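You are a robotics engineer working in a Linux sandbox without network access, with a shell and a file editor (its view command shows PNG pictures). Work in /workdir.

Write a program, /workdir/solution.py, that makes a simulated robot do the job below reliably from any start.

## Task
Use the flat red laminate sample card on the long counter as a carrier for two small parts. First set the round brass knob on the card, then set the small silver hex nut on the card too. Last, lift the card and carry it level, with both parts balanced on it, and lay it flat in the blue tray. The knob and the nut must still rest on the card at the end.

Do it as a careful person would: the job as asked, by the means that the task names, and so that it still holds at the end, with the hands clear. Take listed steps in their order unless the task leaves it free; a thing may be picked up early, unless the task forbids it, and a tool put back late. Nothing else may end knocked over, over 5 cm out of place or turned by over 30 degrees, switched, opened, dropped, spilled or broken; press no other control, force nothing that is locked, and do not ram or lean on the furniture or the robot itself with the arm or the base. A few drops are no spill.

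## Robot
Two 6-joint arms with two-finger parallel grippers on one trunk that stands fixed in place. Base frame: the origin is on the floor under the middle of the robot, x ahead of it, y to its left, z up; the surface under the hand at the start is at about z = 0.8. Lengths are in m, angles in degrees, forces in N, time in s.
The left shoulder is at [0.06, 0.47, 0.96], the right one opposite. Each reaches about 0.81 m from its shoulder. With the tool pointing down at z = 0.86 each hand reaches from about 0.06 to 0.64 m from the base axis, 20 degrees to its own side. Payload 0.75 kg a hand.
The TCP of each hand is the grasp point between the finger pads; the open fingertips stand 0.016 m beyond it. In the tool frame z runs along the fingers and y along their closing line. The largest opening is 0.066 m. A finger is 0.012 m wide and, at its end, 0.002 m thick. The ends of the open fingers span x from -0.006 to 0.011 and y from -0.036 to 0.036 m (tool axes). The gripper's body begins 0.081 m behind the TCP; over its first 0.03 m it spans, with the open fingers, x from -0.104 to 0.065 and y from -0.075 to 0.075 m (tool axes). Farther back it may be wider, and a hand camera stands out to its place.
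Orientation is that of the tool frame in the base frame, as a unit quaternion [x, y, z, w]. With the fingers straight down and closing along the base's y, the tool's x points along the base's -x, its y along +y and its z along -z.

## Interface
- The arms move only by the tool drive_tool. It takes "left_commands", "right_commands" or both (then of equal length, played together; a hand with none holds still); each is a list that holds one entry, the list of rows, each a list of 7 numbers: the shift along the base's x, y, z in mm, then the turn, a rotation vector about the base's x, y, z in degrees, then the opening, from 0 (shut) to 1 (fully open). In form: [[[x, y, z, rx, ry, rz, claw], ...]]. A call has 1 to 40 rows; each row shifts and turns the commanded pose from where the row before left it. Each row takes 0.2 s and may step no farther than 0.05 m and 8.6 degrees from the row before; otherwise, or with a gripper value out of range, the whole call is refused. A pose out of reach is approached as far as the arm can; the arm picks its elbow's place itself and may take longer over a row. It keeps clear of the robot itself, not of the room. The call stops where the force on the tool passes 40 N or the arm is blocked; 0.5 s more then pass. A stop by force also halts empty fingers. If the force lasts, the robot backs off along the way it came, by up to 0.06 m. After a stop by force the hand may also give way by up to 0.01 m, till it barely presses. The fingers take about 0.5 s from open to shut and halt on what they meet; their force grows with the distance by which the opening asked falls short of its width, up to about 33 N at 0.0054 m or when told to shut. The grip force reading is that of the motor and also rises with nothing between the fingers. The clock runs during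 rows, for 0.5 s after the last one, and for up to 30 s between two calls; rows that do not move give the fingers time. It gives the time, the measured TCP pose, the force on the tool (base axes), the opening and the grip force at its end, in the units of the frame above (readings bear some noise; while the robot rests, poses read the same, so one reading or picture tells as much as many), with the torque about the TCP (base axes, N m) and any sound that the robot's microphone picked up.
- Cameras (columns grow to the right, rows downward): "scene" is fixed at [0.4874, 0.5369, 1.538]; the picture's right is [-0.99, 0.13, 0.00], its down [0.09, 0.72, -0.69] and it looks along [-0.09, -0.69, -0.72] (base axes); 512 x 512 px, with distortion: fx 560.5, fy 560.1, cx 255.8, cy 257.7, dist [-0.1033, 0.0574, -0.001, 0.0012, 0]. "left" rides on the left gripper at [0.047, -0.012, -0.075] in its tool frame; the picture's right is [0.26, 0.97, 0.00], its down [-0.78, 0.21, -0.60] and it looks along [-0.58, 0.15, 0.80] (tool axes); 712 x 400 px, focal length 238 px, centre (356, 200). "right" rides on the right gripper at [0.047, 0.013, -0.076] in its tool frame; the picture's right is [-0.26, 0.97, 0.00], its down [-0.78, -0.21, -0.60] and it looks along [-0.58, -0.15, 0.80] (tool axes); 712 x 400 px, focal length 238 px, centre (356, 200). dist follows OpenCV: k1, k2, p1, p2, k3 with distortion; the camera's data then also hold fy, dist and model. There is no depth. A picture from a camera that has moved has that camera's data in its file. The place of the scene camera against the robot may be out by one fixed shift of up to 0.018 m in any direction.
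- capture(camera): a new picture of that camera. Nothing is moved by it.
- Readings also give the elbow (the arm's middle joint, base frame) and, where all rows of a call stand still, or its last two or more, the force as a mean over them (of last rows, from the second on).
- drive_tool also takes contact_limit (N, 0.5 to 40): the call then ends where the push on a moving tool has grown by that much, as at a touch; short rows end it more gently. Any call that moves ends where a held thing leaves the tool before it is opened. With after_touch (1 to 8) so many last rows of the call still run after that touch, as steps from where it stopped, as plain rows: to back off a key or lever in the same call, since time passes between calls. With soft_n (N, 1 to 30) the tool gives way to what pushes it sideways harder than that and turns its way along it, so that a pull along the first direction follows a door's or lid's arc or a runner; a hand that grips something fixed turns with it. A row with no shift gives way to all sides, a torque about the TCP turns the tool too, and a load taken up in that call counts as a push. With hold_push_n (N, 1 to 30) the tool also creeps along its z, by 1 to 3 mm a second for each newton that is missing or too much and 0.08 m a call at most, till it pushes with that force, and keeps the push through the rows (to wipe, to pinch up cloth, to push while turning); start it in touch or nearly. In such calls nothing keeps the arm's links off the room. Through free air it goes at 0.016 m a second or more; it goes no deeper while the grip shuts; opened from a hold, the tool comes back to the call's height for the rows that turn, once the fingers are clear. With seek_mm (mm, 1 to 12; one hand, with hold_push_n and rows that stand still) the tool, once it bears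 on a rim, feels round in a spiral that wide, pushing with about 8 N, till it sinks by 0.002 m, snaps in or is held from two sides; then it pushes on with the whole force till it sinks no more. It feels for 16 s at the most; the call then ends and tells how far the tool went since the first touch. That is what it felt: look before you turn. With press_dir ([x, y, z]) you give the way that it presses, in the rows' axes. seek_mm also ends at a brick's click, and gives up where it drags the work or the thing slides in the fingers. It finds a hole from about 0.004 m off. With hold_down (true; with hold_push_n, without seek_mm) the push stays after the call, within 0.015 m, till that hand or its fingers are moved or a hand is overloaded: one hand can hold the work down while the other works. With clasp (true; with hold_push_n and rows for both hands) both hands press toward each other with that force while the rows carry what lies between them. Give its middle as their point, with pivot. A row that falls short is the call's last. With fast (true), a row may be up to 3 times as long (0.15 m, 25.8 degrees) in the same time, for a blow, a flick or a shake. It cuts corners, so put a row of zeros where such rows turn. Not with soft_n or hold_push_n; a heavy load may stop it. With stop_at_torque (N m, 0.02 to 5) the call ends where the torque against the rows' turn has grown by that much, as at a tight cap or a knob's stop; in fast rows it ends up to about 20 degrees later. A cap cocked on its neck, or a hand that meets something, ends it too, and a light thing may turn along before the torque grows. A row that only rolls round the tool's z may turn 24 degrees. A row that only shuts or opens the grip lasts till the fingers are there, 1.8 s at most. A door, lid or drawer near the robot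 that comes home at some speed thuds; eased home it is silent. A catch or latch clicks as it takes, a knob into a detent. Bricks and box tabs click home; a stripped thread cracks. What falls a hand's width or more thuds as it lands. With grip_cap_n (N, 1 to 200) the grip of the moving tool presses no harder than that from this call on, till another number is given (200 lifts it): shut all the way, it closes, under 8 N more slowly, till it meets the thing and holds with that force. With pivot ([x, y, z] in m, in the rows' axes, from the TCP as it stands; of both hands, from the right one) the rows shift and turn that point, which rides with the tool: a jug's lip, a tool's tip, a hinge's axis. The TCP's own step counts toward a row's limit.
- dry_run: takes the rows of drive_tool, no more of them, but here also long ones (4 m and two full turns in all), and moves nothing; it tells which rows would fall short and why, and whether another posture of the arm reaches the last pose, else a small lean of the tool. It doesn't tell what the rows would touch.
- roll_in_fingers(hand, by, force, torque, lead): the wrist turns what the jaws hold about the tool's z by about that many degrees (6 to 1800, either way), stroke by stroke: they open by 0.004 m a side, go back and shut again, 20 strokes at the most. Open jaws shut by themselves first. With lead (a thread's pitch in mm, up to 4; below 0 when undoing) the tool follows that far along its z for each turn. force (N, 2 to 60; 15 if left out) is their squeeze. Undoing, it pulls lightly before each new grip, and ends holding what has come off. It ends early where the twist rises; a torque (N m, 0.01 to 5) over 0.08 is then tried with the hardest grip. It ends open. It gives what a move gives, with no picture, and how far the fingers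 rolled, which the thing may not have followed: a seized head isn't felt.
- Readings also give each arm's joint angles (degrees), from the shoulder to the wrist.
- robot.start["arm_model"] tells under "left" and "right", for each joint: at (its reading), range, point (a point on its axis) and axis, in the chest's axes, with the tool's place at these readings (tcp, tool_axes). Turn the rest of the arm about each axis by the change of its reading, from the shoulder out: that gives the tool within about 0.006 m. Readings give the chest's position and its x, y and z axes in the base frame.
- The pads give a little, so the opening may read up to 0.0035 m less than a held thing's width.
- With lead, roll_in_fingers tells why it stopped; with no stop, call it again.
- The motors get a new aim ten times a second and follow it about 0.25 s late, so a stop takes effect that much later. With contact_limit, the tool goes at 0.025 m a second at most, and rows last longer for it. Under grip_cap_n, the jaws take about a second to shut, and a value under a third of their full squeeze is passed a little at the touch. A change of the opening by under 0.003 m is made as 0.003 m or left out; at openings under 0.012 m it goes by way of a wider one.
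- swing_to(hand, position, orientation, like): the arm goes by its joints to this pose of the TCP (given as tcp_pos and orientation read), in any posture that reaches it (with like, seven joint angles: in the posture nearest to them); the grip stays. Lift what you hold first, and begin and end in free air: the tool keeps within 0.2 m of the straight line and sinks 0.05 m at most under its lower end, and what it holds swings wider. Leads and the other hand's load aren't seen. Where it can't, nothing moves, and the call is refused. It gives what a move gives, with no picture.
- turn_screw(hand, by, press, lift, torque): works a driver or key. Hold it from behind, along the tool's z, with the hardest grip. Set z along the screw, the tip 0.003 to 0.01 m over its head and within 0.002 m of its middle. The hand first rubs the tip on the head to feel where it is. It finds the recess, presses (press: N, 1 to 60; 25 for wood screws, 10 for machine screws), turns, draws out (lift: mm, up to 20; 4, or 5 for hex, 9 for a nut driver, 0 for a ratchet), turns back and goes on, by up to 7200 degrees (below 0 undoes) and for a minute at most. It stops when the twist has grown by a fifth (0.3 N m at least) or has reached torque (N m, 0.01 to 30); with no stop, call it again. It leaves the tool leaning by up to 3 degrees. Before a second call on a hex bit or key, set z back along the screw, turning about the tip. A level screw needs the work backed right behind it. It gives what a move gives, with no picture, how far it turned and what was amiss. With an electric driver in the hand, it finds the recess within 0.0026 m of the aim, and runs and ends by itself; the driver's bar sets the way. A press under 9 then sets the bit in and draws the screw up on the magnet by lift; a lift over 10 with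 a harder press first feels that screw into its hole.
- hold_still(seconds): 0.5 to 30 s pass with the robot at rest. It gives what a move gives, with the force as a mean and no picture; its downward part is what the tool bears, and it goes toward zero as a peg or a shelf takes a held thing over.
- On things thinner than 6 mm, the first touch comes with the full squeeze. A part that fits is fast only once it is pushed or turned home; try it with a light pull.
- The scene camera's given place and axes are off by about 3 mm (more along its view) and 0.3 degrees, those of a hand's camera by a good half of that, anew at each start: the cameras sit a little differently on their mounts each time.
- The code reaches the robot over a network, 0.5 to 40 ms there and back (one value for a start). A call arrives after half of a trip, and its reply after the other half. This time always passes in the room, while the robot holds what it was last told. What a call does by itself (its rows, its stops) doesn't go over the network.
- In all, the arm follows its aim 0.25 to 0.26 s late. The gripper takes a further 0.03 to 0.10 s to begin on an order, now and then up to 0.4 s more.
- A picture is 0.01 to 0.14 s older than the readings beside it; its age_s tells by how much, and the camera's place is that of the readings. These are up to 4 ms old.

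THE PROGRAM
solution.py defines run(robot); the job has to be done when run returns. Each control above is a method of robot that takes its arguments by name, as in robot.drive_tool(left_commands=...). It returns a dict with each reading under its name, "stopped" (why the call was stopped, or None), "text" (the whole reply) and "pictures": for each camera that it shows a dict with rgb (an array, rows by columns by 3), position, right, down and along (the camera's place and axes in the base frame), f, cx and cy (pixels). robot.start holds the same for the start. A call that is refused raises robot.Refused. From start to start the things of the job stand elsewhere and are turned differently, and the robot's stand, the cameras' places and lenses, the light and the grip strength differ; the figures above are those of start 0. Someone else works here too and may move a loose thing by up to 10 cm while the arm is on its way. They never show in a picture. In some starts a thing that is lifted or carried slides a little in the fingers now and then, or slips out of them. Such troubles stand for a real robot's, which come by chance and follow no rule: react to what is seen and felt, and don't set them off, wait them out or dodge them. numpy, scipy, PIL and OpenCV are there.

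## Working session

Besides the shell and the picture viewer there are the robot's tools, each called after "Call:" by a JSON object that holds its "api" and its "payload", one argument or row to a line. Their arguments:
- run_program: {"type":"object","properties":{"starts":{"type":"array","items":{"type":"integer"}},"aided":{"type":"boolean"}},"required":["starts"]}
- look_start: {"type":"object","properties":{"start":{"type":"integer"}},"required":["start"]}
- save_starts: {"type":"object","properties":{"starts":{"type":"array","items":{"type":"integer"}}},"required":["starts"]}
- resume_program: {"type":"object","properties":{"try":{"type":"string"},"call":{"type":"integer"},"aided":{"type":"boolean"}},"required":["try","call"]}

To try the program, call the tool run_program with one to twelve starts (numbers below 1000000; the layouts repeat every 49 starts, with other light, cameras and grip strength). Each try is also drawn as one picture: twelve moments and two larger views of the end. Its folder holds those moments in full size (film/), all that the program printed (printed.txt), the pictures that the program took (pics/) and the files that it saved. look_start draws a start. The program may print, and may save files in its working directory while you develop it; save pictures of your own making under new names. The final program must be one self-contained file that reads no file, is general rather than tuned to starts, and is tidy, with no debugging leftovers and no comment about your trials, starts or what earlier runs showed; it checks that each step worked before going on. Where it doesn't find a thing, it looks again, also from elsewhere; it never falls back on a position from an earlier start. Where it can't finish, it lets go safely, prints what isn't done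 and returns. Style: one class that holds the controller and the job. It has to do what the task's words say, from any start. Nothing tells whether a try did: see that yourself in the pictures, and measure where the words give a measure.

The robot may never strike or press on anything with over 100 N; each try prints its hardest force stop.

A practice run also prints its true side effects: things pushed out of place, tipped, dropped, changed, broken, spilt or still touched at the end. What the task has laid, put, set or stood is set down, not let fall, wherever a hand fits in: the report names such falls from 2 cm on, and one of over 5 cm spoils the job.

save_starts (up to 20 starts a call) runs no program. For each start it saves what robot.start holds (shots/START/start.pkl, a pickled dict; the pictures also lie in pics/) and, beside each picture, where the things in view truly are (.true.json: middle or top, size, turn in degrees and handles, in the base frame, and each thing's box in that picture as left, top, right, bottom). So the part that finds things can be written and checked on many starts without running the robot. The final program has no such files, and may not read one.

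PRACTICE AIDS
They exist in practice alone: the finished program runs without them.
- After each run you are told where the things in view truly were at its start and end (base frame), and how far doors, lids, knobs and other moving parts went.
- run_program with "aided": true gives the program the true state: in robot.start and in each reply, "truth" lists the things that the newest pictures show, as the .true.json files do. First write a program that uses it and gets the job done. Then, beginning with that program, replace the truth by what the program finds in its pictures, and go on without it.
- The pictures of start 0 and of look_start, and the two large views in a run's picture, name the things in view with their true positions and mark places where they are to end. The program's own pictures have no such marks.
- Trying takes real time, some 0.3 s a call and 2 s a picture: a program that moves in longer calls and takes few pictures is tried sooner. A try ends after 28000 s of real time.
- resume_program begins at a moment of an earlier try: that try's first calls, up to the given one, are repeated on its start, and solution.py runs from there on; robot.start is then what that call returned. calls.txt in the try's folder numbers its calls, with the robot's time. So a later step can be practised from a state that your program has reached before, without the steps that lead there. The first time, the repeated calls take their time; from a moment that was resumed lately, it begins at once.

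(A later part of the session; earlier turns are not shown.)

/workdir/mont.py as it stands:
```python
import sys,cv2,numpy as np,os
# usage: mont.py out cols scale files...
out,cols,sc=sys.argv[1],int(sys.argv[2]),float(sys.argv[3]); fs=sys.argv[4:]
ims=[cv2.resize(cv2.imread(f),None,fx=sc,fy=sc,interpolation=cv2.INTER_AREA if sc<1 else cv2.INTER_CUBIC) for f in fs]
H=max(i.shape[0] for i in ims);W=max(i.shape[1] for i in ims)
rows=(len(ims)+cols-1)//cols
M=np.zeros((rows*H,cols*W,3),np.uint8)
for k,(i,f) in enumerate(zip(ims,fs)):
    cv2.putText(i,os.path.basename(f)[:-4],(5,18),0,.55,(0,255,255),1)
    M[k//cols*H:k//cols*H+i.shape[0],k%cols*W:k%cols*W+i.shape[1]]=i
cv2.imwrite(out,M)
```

View /workdir/m.png

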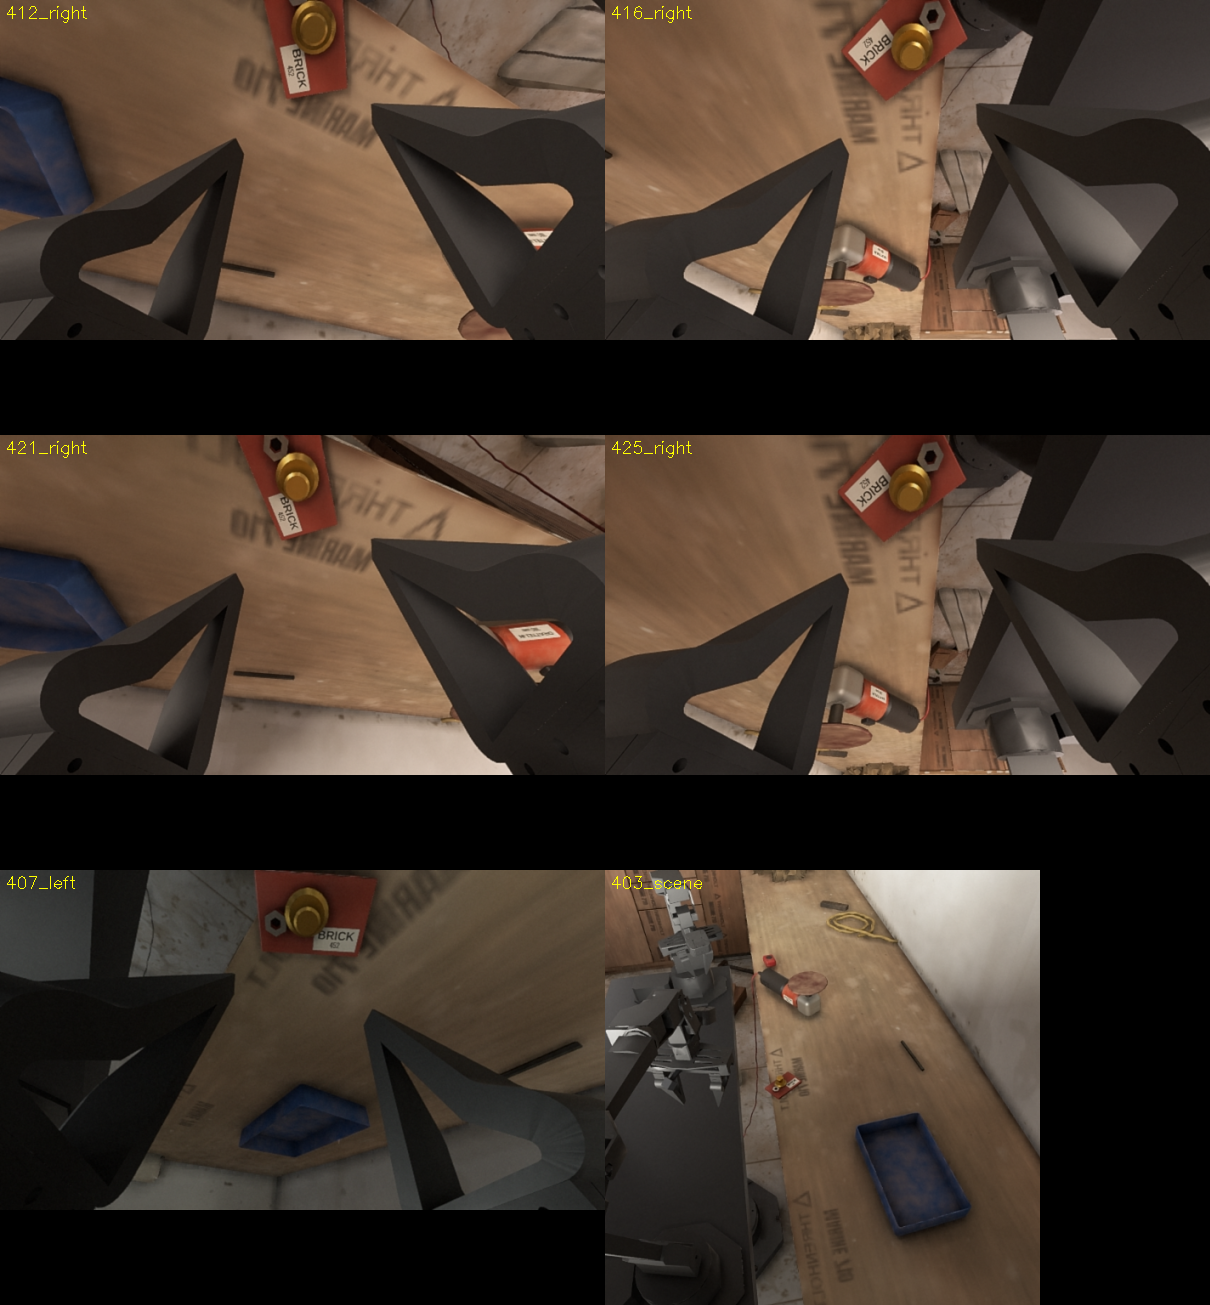

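```bash
cd /workdir; P=runs/023_start128/pics; ls $P/*.png | xargs -n1 basename | tr '\n' ' '; python mont.py m.png 3 0.6 $(ls $P/*_left.png $P/*_right.png | grep -v 000_ | sort | head -18)
```

```text
000_left.png 000_right.png 000_scene.png 004_scene.png 007_right.png 009_scene.png 011_left.png 016_left.png 022_left.png 025_left.png 038_left.png 043_left.png 063_right.png 069_right.png 071_right.png 082_right.png 087_right.png 102_right.png 105_scene.png 109_right.png 112_right.png 122_right.png 124_scene.png 127_scene.png 141_right.png 
```

View /workdir/m.png

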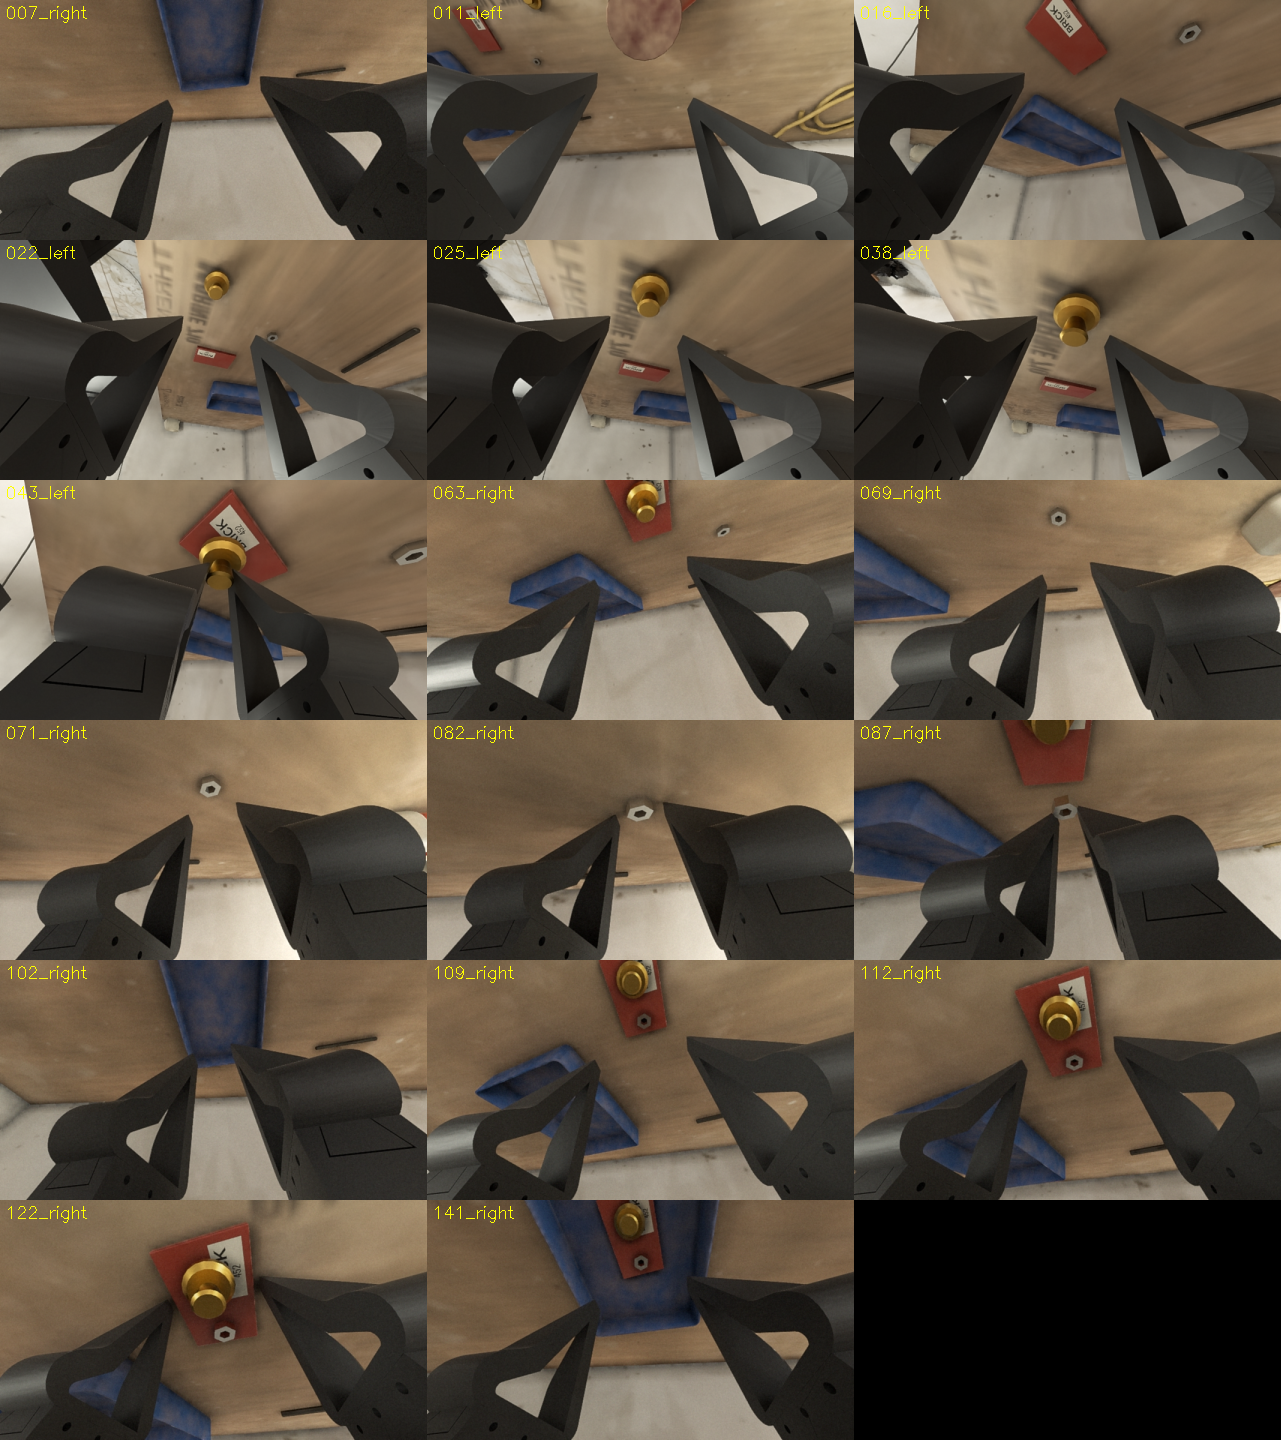

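```bash
cd /workdir && ls && wc -l sol.py && sed -n 1,420p sol.py
```

```text
an1.py
an2.py
an3.py
an4.py
an5.py
an6.py
an7.py
bal.py
cards.py
col.py
dev.py
devq.py
drop.py
e1.py
e2.py
e3.py
e_left.png
e_right.png
edge.py
ex2lib.py
exlib.py
falls.py
inj.py
kin.py
lag.pkl
lagdata.py
lagfit.py
lagfit2.py
lagfit3.py
lg.py
lst.py
m.jpg
m.png
m0.jpg
m12.jpg
m24.jpg
m36.jpg
m48.jpg
mock.py
mont.py
moves.py
nutf.pkl
nutgrip.py
obs.pkl
pairs.py
pics
place.py
rel.py
rel2.py
replay.py
rows.py
runs
shots
slides.py
slips.py
soft.py
sol.py
sol_v1.py
sol_v2.py
sol_v3.py
sol_v4.py
sol_v5.py
sol_v6.py
sol_v7.py
solution.py
start0
t.py
t1.py
t2.py
t3.py
t4.py
t5.py
t6.py
t7.py
t7_v6.txt
t7_v7.txt
t8.py
vis0.py
vis1.py
watch.py
1074 sol.py
"""Set a brass knob and a hex nut on the red card, then carry the card level into the blue tray.

Lengths are in metres and angles in radians. A hand pose is [x, y, z, heading, tilt]: x, y is the
place of the pads, z the height of the fingertips, and the fingers lean by tilt toward heading.
The closing line is always level, so a thing set down with the tilt it was taken with lies flat.
"""
from types import SimpleNamespace as Record

import cv2
import numpy as np
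from scipy.linalg import block_diag
from scipy.ndimage import map_coordinates
from scipy.spatial.transform import Rotation

DEG = np.pi / 180
UP = np.array([0, 0, 1.0, 0, 0])
AHEAD = np.array([1.0, 0])
COUNTER = 0.8
TRAY_FLOOR = 0.004
SIDES = {"left": 1, "right": -1}
PARTS = ("knob", "nut")
JOB = ("tray", "card") + PARTS
FULL_OPENING, FULL_SQUEEZE = 0.066, 200

# Size: half sizes and corners of the footprint, height, and the margin that the hand keeps.
# Look: layers (scale, height) of the outline that the cameras see, cell and turns of the search
#   grid, tolerance of the edges in pixels, and the score from which a match is certain.
# Grip: the opening before it and the one to shut to, the squeeze in newtons, the height of the
#   fingertips, the widths that tell a hold, the hand's turn against the outline at which the
#   thing seats between the pads, the symmetry of that turn, and the cost of being askew to it.
SHAPES = {
    "card": Record(
        half=(0.0425, 0.0275), corners=4, height=0.006, margin=0.012,
        layers=((1, 0), (1, 0.006)), cell=0.002, turns=np.arange(0, 180, 5) * DEG, tolerance=0.7,
        opening=FULL_OPENING, shut=0.047, squeeze=15, grip_height=0, widths=(0.05, 0.0562),
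        seat=0, symmetry=np.pi, askew=1e3),
    "knob": Record(
        half=(0.016, 0.016), corners=36, height=0.026, margin=0.012,
        layers=((1, 0), (1, 0.0055), (0.8, 0.0085)), cell=0.0015, turns=[0], tolerance=1.5,
        certain=0.7,
        opening=0.05, shut=0, squeeze=FULL_SQUEEZE, grip_height=0.0145, widths=(0.008, 0.019),
        seat=0, symmetry=np.pi, askew=0),
    "nut": Record(
        half=(0.0092, 0.0092), corners=6, height=0.007, margin=0.012,
        layers=((1, 0.007),), cell=0.001, turns=[0], tolerance=0.9, certain=0.8,
        opening=0.034, shut=0, squeeze=FULL_SQUEEZE, grip_height=0, widths=(0.011, 0.02),
        seat=np.pi / 6, symmetry=np.pi / 3, askew=20),
    "tray": Record(
        half=(0.13, 0.08), corners=4, height=0.04, margin=0.025,
        layers=((1, 0), (1, 0.04)), cell=0.004, turns=np.arange(0, 180, 4) * DEG, tolerance=1.5),
    "sander": Record(
        half=(0.061, 0.061), corners=36, height=0.118, margin=0.05,
        layers=((1, 0.112),), cell=0.004, turns=[0]),
}
# Where along the card each part goes, counted toward its plain end, and the relative weights.
SLOTS = {"knob": -0.018, "nut": 0.026}
WEIGHTS = {"card": 4, "knob": 6, "nut": 1}

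# The hand, in tool axes. FINGER is the outline of one finger, with y counted from its pad.
PAD = np.array([0.0045, 0, 0.0125])
TIP = np.array([0.0085, 0, 0.018])
FINGER = np.array([[0.0148, 0.0162, -0.0154], [0.0085, 0.0024, 0.0163], [0.0085, 0, 0.0163],
                   [-0.001, 0, 0.0163], [-0.0191, 0.005, -0.0334]])
FINGER_BACK = np.array([[8.5, 2, 18], [-1, 2, 18], [10, 5, 8], [-4, 4, 8], [12, 9, 0], [-7, 6, 0],
                        [15, 16, -15], [-12, 10, -15], [18, 24, -33], [-19, 16, -33],
                        [22, 30, -55], [-25, 30, -55]]) / 1000
BODY = np.array([[x, y, z] for x in (-0.104, -0.02, 0.065) for y in (-0.075, -0.025, 0.025, 0.075)
                 for z in (-0.081, -0.125, -0.17)])
UPPER_ARM, FOREARM, WRIST = 0.306, 0.3, 0.2
EASY_REACH, LONG_REACH, FULL_REACH = 0.54, 0.583, 0.598
TILTS = np.arange(0, 51, 5) * DEG
HEADINGS = np.arange(0, 360, 15) * DEG

# The joints: how far their zeros may be off, and how far they trail their command.
ZERO_SPREAD = np.array([1.2, 0.9, 0.9, 3.0, 2.5, 1.5]) * DEG
PLAY = np.array([0.1, 0.25, 0.25, 0.5, 0.5, 0.4]) * DEG
FRICTION = np.array([0.15, 0.15, 0.4, 0.1, 0.19, 0.17]) * DEG
FRICTION_PER_LEVER = np.array([0, 2.0, 0, 0, 0, 0]) * DEG
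SAG_PER_LEVER = np.array([0, 2.6, 1.45, 0, 0.9, 0]) * DEG

CRUISE, SKIM, HEADROOM = COUNTER + 0.15, COUNTER + 0.01, 0.014
WIDE_LOOK, FAR_LOOK, NEAR_LOOK = 0.22, 0.1, 0.035
SWEEP = [("left", 0.42, 0.05), ("left", 0.58, 0.12), ("left", 0.42, 0.22), ("right", 0.56, -0.08),
         ("right", 0.38, -0.1), ("right", 0.45, -0.3)]
STAGES = [np.array([x, y]) for x in np.arange(0.38, 0.5, 0.035) for y in np.arange(-4, 5) * 0.03]
EDGE_SAMPLES = 120
ROUNDS, FAILURES_IN_A_ROW = 30, 6


class CardCarrier:
    """Finds the things, controls the two arms and does the job. A step that fails raises
    RuntimeError; the job then looks at everything again and goes on from what it sees."""

    def __init__(self, robot):
        self.robot = robot
        self.reading = robot.start
        self.arms = {hand: self.build_arm(hand) for hand in SIDES}
        self.colours = {camera: self.counter_colour(picture)
                        for camera, picture in robot.start["pictures"].items()}
        self.things = {}
        self.mirages, self.setbacks, self.attempt = [], [], None
        self.scene_shift, self.mapped = np.zeros(2), False
        self.plain_end = 0

    # ---------------------------------------------------------------- kinematics

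    def build_arm(self, hand):
        start = self.robot.start
        model, picture = start["arm_model"][hand], start["pictures"][hand]
        chest = np.array(start["chest position"])
        joints = [i for i, axis in enumerate(model["axis"]) if any(axis)]
        axes = np.array(model["axis"])[joints]
        points = np.array(model["point"])[joints] + chest
        position, turn = self.tool_reading(hand)
        camera = self.camera_model(picture)
        arm = Record(
            hand=hand, axes=axes / np.linalg.norm(axes, axis=1, keepdims=True), points=points,
            shoulder=points[1], home=np.radians(model["at"])[joints],
            limits=np.radians(model["range"])[joints].T, tcp=model["tcp"] + chest,
            tool=Rotation.from_matrix(np.transpose(model["tool_axes"])).as_matrix(),
            lens_position=(camera.position - position) @ turn, lens_axes=turn.T @ camera.axes,
            lens_shift=None, zeros=np.zeros(6), spread=np.diag(ZERO_SPREAD ** 2),
            trail=np.zeros(6), opening=FULL_OPENING, parked=False,
            held=None, grip=None, refuge=None)
        arm.joints = self.inverse(arm, position, turn, arm.home)
        arm.command = self.command_for(arm, arm.joints, 0)
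        arm.goal = self.hand_pose(arm)
        return arm

    def tool_reading(self, hand):
        return (np.array(self.reading[hand + "_tcp_pos"]),
                Rotation.from_quat(self.reading[hand + "_orientation"]).as_matrix())

    @staticmethod
    def forward(arm, joints):
        """The tool's position, axes and Jacobian at these joint angles."""
        turn, shift, axes, points = np.eye(3), np.zeros(3), [], []
        for axis, point, angle in zip(arm.axes, arm.points, joints - arm.home):
            axes.append(turn @ axis)
            points.append(turn @ point + shift)
            step = cv2.Rodrigues(axis * angle)[0]
            shift = shift + turn @ (point - step @ point)
            turn = turn @ step
        position = turn @ arm.tcp + shift
        jacobian = np.hstack([np.cross(axes, position - points), axes]).T
        return position, turn @ arm.tool, jacobian

    def inverse(self, arm, position, turn, joints):
        for _ in range(80):
            here, axes, jacobian = self.forward(arm, joints)
            error = np.r_[position - here, Rotation.from_matrix(turn @ axes.T).as_rotvec()]
            if np.abs(error).max() < 2e-5:
                return joints
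            step = np.linalg.solve(jacobian.T @ jacobian + 1e-6 * np.eye(6), jacobian.T @ error)
            joints = np.clip(joints + step / max(1, np.abs(step).max() / 0.3), *arm.limits)
        raise RuntimeError(f"the {arm.hand} arm cannot take the pose")

    @staticmethod
    def tool_frame(pose):
        """The TCP and the tool's axes for a hand pose or an array of them."""
        angles = np.stack([pose[..., 3], np.pi - pose[..., 4]], -1)
        turn = Rotation.from_euler("ZY", angles).as_matrix()
        inset = np.concatenate([(turn @ PAD)[..., :2], (turn @ TIP)[..., 2:]], -1)
        return pose[..., :3] - inset, turn

    def hand_pose(self, arm):
        """Where the hand truly is, as far as the readings and the learnt joint zeros tell."""
        position, turn, _ = self.forward(arm, arm.joints + arm.zeros)
        heading = self.heading(arm, np.arctan2(-turn[0, 1], turn[1, 1]))
        return np.r_[(position + turn @ PAD)[:2], (position + turn @ TIP)[2], heading,
                     np.arcsin(-turn[2, 0])]

    def heading(self, arm, angle):
        """The same direction, counted so that the wrist never has to turn the long way round."""
        ahead = -SIDES[arm.hand] * np.pi / 4
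        return ahead + self.wrapped(angle - ahead)

    def backed(self, pose, distance):
        """The pose drawn back along the fingers, so that the hand's camera sees its spot."""
        return pose - np.r_[self.tool_frame(pose)[1] @ [0.25 * distance, 0, distance], 0, 0]

    @staticmethod
    def wrapped(angle, period=2 * np.pi):
        return (angle + period / 2) % period - period / 2

    # ---------------------------------------------------------------- motion

    def command_for(self, arm, joints, way):
        """The tool pose to ask for, so that joints going this way stop at these angles."""
        lever = self.forward(arm, joints)[2][2]
        lead = way * (FRICTION + FRICTION_PER_LEVER * np.abs(lever)) + SAG_PER_LEVER * lever
        return self.forward(arm, joints + lead + arm.trail)[:2]

    def send(self, arm, steps, openings=(), **options):
        """Plays the steps, updates the arm's joints and returns why it was stopped, if it was."""
        openings = np.r_[openings, [arm.opening] * (len(steps) - len(openings))]
        rows = np.c_[steps, np.clip(openings / FULL_OPENING, 0, 1)].tolist()
        before = arm.joints
        for first in range(0, len(rows), 40):
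            commands = {arm.hand + "_commands": [rows[first:first + 40]]}
            self.reading = self.robot.drive_tool(**commands, **options)
            if self.reading["stopped"]:
                break
        seed = np.radians(np.delete(self.reading[arm.hand + "_joint angles"], 2))
        arm.joints = self.inverse(arm, *self.tool_reading(arm.hand), seed)
        arm.spread += np.diag(PLAY ** 2 * min(1, np.abs(arm.joints - before).max() / (30 * DEG)))
        if self.reading["stopped"]:
            arm.command = self.command_for(arm, arm.joints, 0)
            arm.goal = self.hand_pose(arm)
        return self.reading["stopped"]

    def waypoints(self, arm, poses, pace):
        """Joint readings along straight paths of the wrist, kept within the arm's reach."""
        joints, path = arm.joints + arm.zeros, []
        for start, end in zip([arm.goal] + poses, poses):
            change = np.abs(end - start)
            count = int(max(np.linalg.norm(change[:3]), change[3:].max() / 4) / pace)
            shares = np.linspace(0, 1, count + 2)[:, None]
            positions, turns = self.tool_frame(start + shares * (end - start))
            wrists = positions - WRIST * turns[..., 2] - arm.shoulder
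            wrists = wrists[0] + shares * (wrists[-1] - wrists[0])
            room = np.sqrt(FULL_REACH ** 2 - wrists[:, 2] ** 2)
            wrists[:, :2] *= np.minimum(1, room / np.hypot(*wrists.T[:2]))[:, None]
            for wrist, turn in zip(wrists[1:], turns[1:]):
                joints = self.inverse(arm, arm.shoulder + wrist + WRIST * turn[:, 2], turn, joints)
                path.append(joints - arm.zeros)
        return path

    def follow(self, arm, path):
        """Drives the joints along a path; returns why the arm was stopped, if it was."""
        steps, last, way = [], arm.joints, np.zeros(6)
        for joints in path:
            going = np.abs(joints - last) > 0.08 * DEG
            way, last = np.where(going, np.sign(joints - last), way), np.where(going, joints, last)
            position, turn = self.command_for(arm, joints, way)
            shift = 1000 * (position - arm.command[0])
            spin = Rotation.from_matrix(turn @ arm.command[1].T).as_rotvec(degrees=True)
            count = 1 + int(max(np.linalg.norm(shift) / 45, np.linalg.norm(spin) / 8))
            steps += [np.r_[shift, spin] / count] * count
            arm.command = position, turn
        stopped = self.send(arm, steps + [np.zeros(6)])
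        if arm.held and not self.holds(arm):
            raise RuntimeError(f"the {arm.held} slipped out of the fingers")
        return stopped

    def move(self, arm, *poses, pace=0.03, free=True):
        """Moves through the poses by about pace a row. In free air, the error at the end corrects
        the next lead. A stretched arm's friction reads as a force, so it may go on after a stop."""
        arm.parked, poses = False, list(poses)
        for _ in range(4):
            path, arm.goal = self.waypoints(arm, poses, pace), poses[-1].copy()
            if not self.follow(arm, path):
                break
            position, turn = self.tool_reading(arm.hand)
            if np.linalg.norm(position - WRIST * turn[:, 2] - arm.shoulder) < EASY_REACH:
                raise RuntimeError(f"the {arm.hand} arm ran into something")
            pace = min(pace, 0.01)
            poses = poses[np.argmin([np.abs(pose - arm.goal)[:3].sum() for pose in poses]):]
        else:
            raise RuntimeError(f"the {arm.hand} arm is blocked")
        if free:
            error = path[-1] - arm.joints
            if arm.goal[2] < CRUISE and self.forward(arm, arm.joints)[2][2] @ error < -0.012:
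                raise RuntimeError(f"something holds the {arm.hand} hand up")
            arm.trail += 0.35 * np.clip(error, -DEG, DEG)

    def set_fingers(self, arm, *openings, squeeze=FULL_SQUEEZE):
        """Leads the fingers through these openings, one a row, and gives them time to get there."""
        if openings != (arm.opening,):
            arm.opening = openings[-1]
            rows = len(openings) + (3 if squeeze == FULL_SQUEEZE else 6)
            if self.send(arm, np.zeros((rows, 6)), openings[:-1], grip_cap_n=squeeze):
                self.send(arm, np.zeros((4, 6)))

    def holds(self, arm):
        low, high = SHAPES[arm.held].widths
        return (low < self.reading[arm.hand + "_width"] < high
                and self.reading[arm.hand + "_finger_force"] > 8)

    def travel(self, arm, pose, distance):
        """Brings an empty hand, over everything on the counter, to that distance from the pose."""
        for other in self.arms.values():
            if other is not arm:
                self.park(other)
        target = self.backed(pose, distance)
        if np.linalg.norm((target - arm.goal) * [1, 1, 0, 0.1, 0]) > 0.08:
            self.rise(arm)
            above = self.backed(pose, max(distance, FAR_LOOK))
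            if above[2] < CRUISE:
                self.move(arm, above + (CRUISE - above[2]) * UP)
        self.move(arm, target, pace=0.02)

    def rise(self, arm):
        missing = CRUISE - arm.goal[2]
        if missing > 0.005:
            pose = self.backed(arm.goal, 0.7 * missing)
            self.move(arm, pose + (CRUISE - pose[2]) * UP, pace=0.02)

    def park(self, arm):
        if not arm.parked:
            side = SIDES[arm.hand]
            self.rise(arm)
            self.move(arm, np.array([0.12, 0.22 * side, COUNTER + 0.22, -70 * DEG * side, 0]))
            arm.parked = True

    def touch_down(self, arm, pose):
        """Lowers the hand in short steps till it is held up, then takes the push off it.
        Returns how far above the pose that was."""
        self.move(arm, pose + 0.016 * UP, pace=0.012)
        self.move(arm, pose + 0.009 * UP, pace=0.004)
        behind = 0
        for height in np.arange(0.006, -0.025, -0.003):
            self.move(arm, pose + height * UP, pace=0.004, free=False)
            reached = self.hand_pose(arm)[2] - pose[2]
            if behind > 0.003 and reached - height > 0.006:
                self.follow(arm, [arm.joints])
                arm.goal[2] = pose[2] + reached
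                return reached
            behind = reached - height
        raise RuntimeError("nothing bears the hand where the surface should be")

    # ---------------------------------------------------------------- pictures

    @staticmethod
    def camera_model(picture):
        axes = np.transpose([picture["right"], picture["down"], picture["along"]])
        dist = picture.get("dist", np.zeros(5))
        return Record(position=np.array(picture["position"]),
                      axes=Rotation.from_matrix(axes).as_matrix(),
                      focal=np.array([picture["f"], picture.get("fy", picture["f"])]),
                      centre=np.array([picture["cx"], picture["cy"]]),
                      radial=[dist[4], dist[1], dist[0], 1])

    @staticmethod
    def project(view, points):
        local = (points - view.position) @ view.axes
        flat = local[..., :2] / np.maximum(local[..., 2:], 1e-3)
        radius = np.minimum((flat ** 2).sum(-1, keepdims=True), 1)
        return flat * np.polyval(view.radial, radius) * view.focal + view.centre

    @staticmethod
    def sample(image, pixels):
        """The image's values at these pixels; zero outside it."""
        return cv2.remap(np.float32(image), np.float32(pixels), None, cv2.INTER_LINEAR)

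    @staticmethod
    def chroma(rgb):
        """Redness, yellowness and brightness, as logarithms that shade does not change."""
        level = np.log(cv2.GaussianBlur(np.float32(rgb), (0, 0), 0.8) + 4)
        return np.dstack([level[..., 0] - level[..., 1], level[..., 1] - level[..., 2],
                          level[..., 1]])

    @staticmethod
    def plane(xs, ys, height):
        return np.stack(np.meshgrid(xs, ys, height), -1)[:, :, 0]

    def counter_colour(self, picture):
        """The commonest warm colour where the counter is; all others are judged against it."""
        grid = self.plane(np.linspace(0.35, 0.75, 40), np.linspace(-0.4, 0.4, 60), COUNTER)
        seen = self.sample(self.chroma(picture["rgb"]),
                           self.project(self.camera_model(picture), grid)).reshape(-1, 3)
        seen = seen[(seen[:, 2] > 3.9) & (np.abs(seen[:, 0] - seen[:, 1]) < 0.3), :2]
        seen = seen[seen.sum(1) > np.percentile(seen.sum(1), 90) - 0.15]
        return np.r_[np.median(seen, 0), 0]

    def look(self, camera):
        picture = self.robot.capture(camera=camera)["pictures"][camera]
        view = self.camera_model(picture)
        view.rgb, view.arm = np.float32(picture["rgb"]), self.arms.get(camera)
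        red, yellow, view.level = np.moveaxis(self.chroma(view.rgb) - self.colours[camera], -1, 0)
        view.warmth = red + yellow
        view.masks = {
            "counter": (view.warmth > -0.2) & (np.abs(red - yellow) < 0.13) & (view.level > 3.7),
            "card": (red - yellow > 0.19) & (red > 0) & (view.level > 3),
            "knob": (yellow > 0.3) & (yellow - red > 0.2),
            "tray": view.warmth < -0.5,
            "sander": (np.abs(red - yellow - 0.21) < 0.13) & (view.warmth > -0.25)}
        if view.arm:
            arm = view.arm
            turn = view.axes @ arm.lens_axes.T
            view.joints = self.inverse(arm, view.position - turn @ arm.lens_position, turn,
                                       arm.joints)
            if arm.lens_shift is None:
                arm.lens_shift = self.lens_shift(view)
            self.aim(view, arm.zeros)
        else:
            view.position[:2] += self.scene_shift
        return view

    def aim(self, view, zeros):
        """Puts a hand's camera where it is if the joints' zeros are these."""
        arm = view.arm
        position, turn, _ = self.forward(arm, view.joints + zeros)
        view.position = position + turn @ (arm.lens_position + arm.lens_shift)
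        view.axes = turn @ arm.lens_axes

    @staticmethod
    def solve(misfit, state, prior, information, tolerance):
        """Robust least squares with a prior. Returns the state, its information and the misfits."""
        for _ in range(4):
            errors = misfit(state)
            slopes = np.transpose([misfit(state + 1e-5 * unit) - errors
                                   for unit in np.eye(len(state))]) / 1e-5
            weights = 1 / (1 + (errors / tolerance) ** 2) ** 2
            weights *= min(1, 16 / max(weights.sum(), 1)) / (0.5 * tolerance) ** 2
            total = information + slopes.T @ (slopes * weights[:, None])
            state = state - np.linalg.solve(
                total, slopes.T @ (weights * errors) + information @ (state - prior))
        return state, total, misfit(state)

    def lens_shift(self, view):
        """How the camera sits on its mount, from where it sees the outline of the fingers."""
        arm = view.arm
        lens = Record(**{**vars(view), "position": arm.lens_position, "axes": arm.lens_axes})
        finger = FINGER + [0, self.reading[arm.hand + "_width"] / 2, 0]
        points = np.array([np.linspace(*(finger[i:i + 2] * [1, side, 1]), 18)[3:-3]
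                           for side in (-1, 1) for i in (0, 2, 3)])
        shift = np.zeros(3)
        for reach in (12, 6, 3):
            pixels = self.project(lens, points - shift)
```

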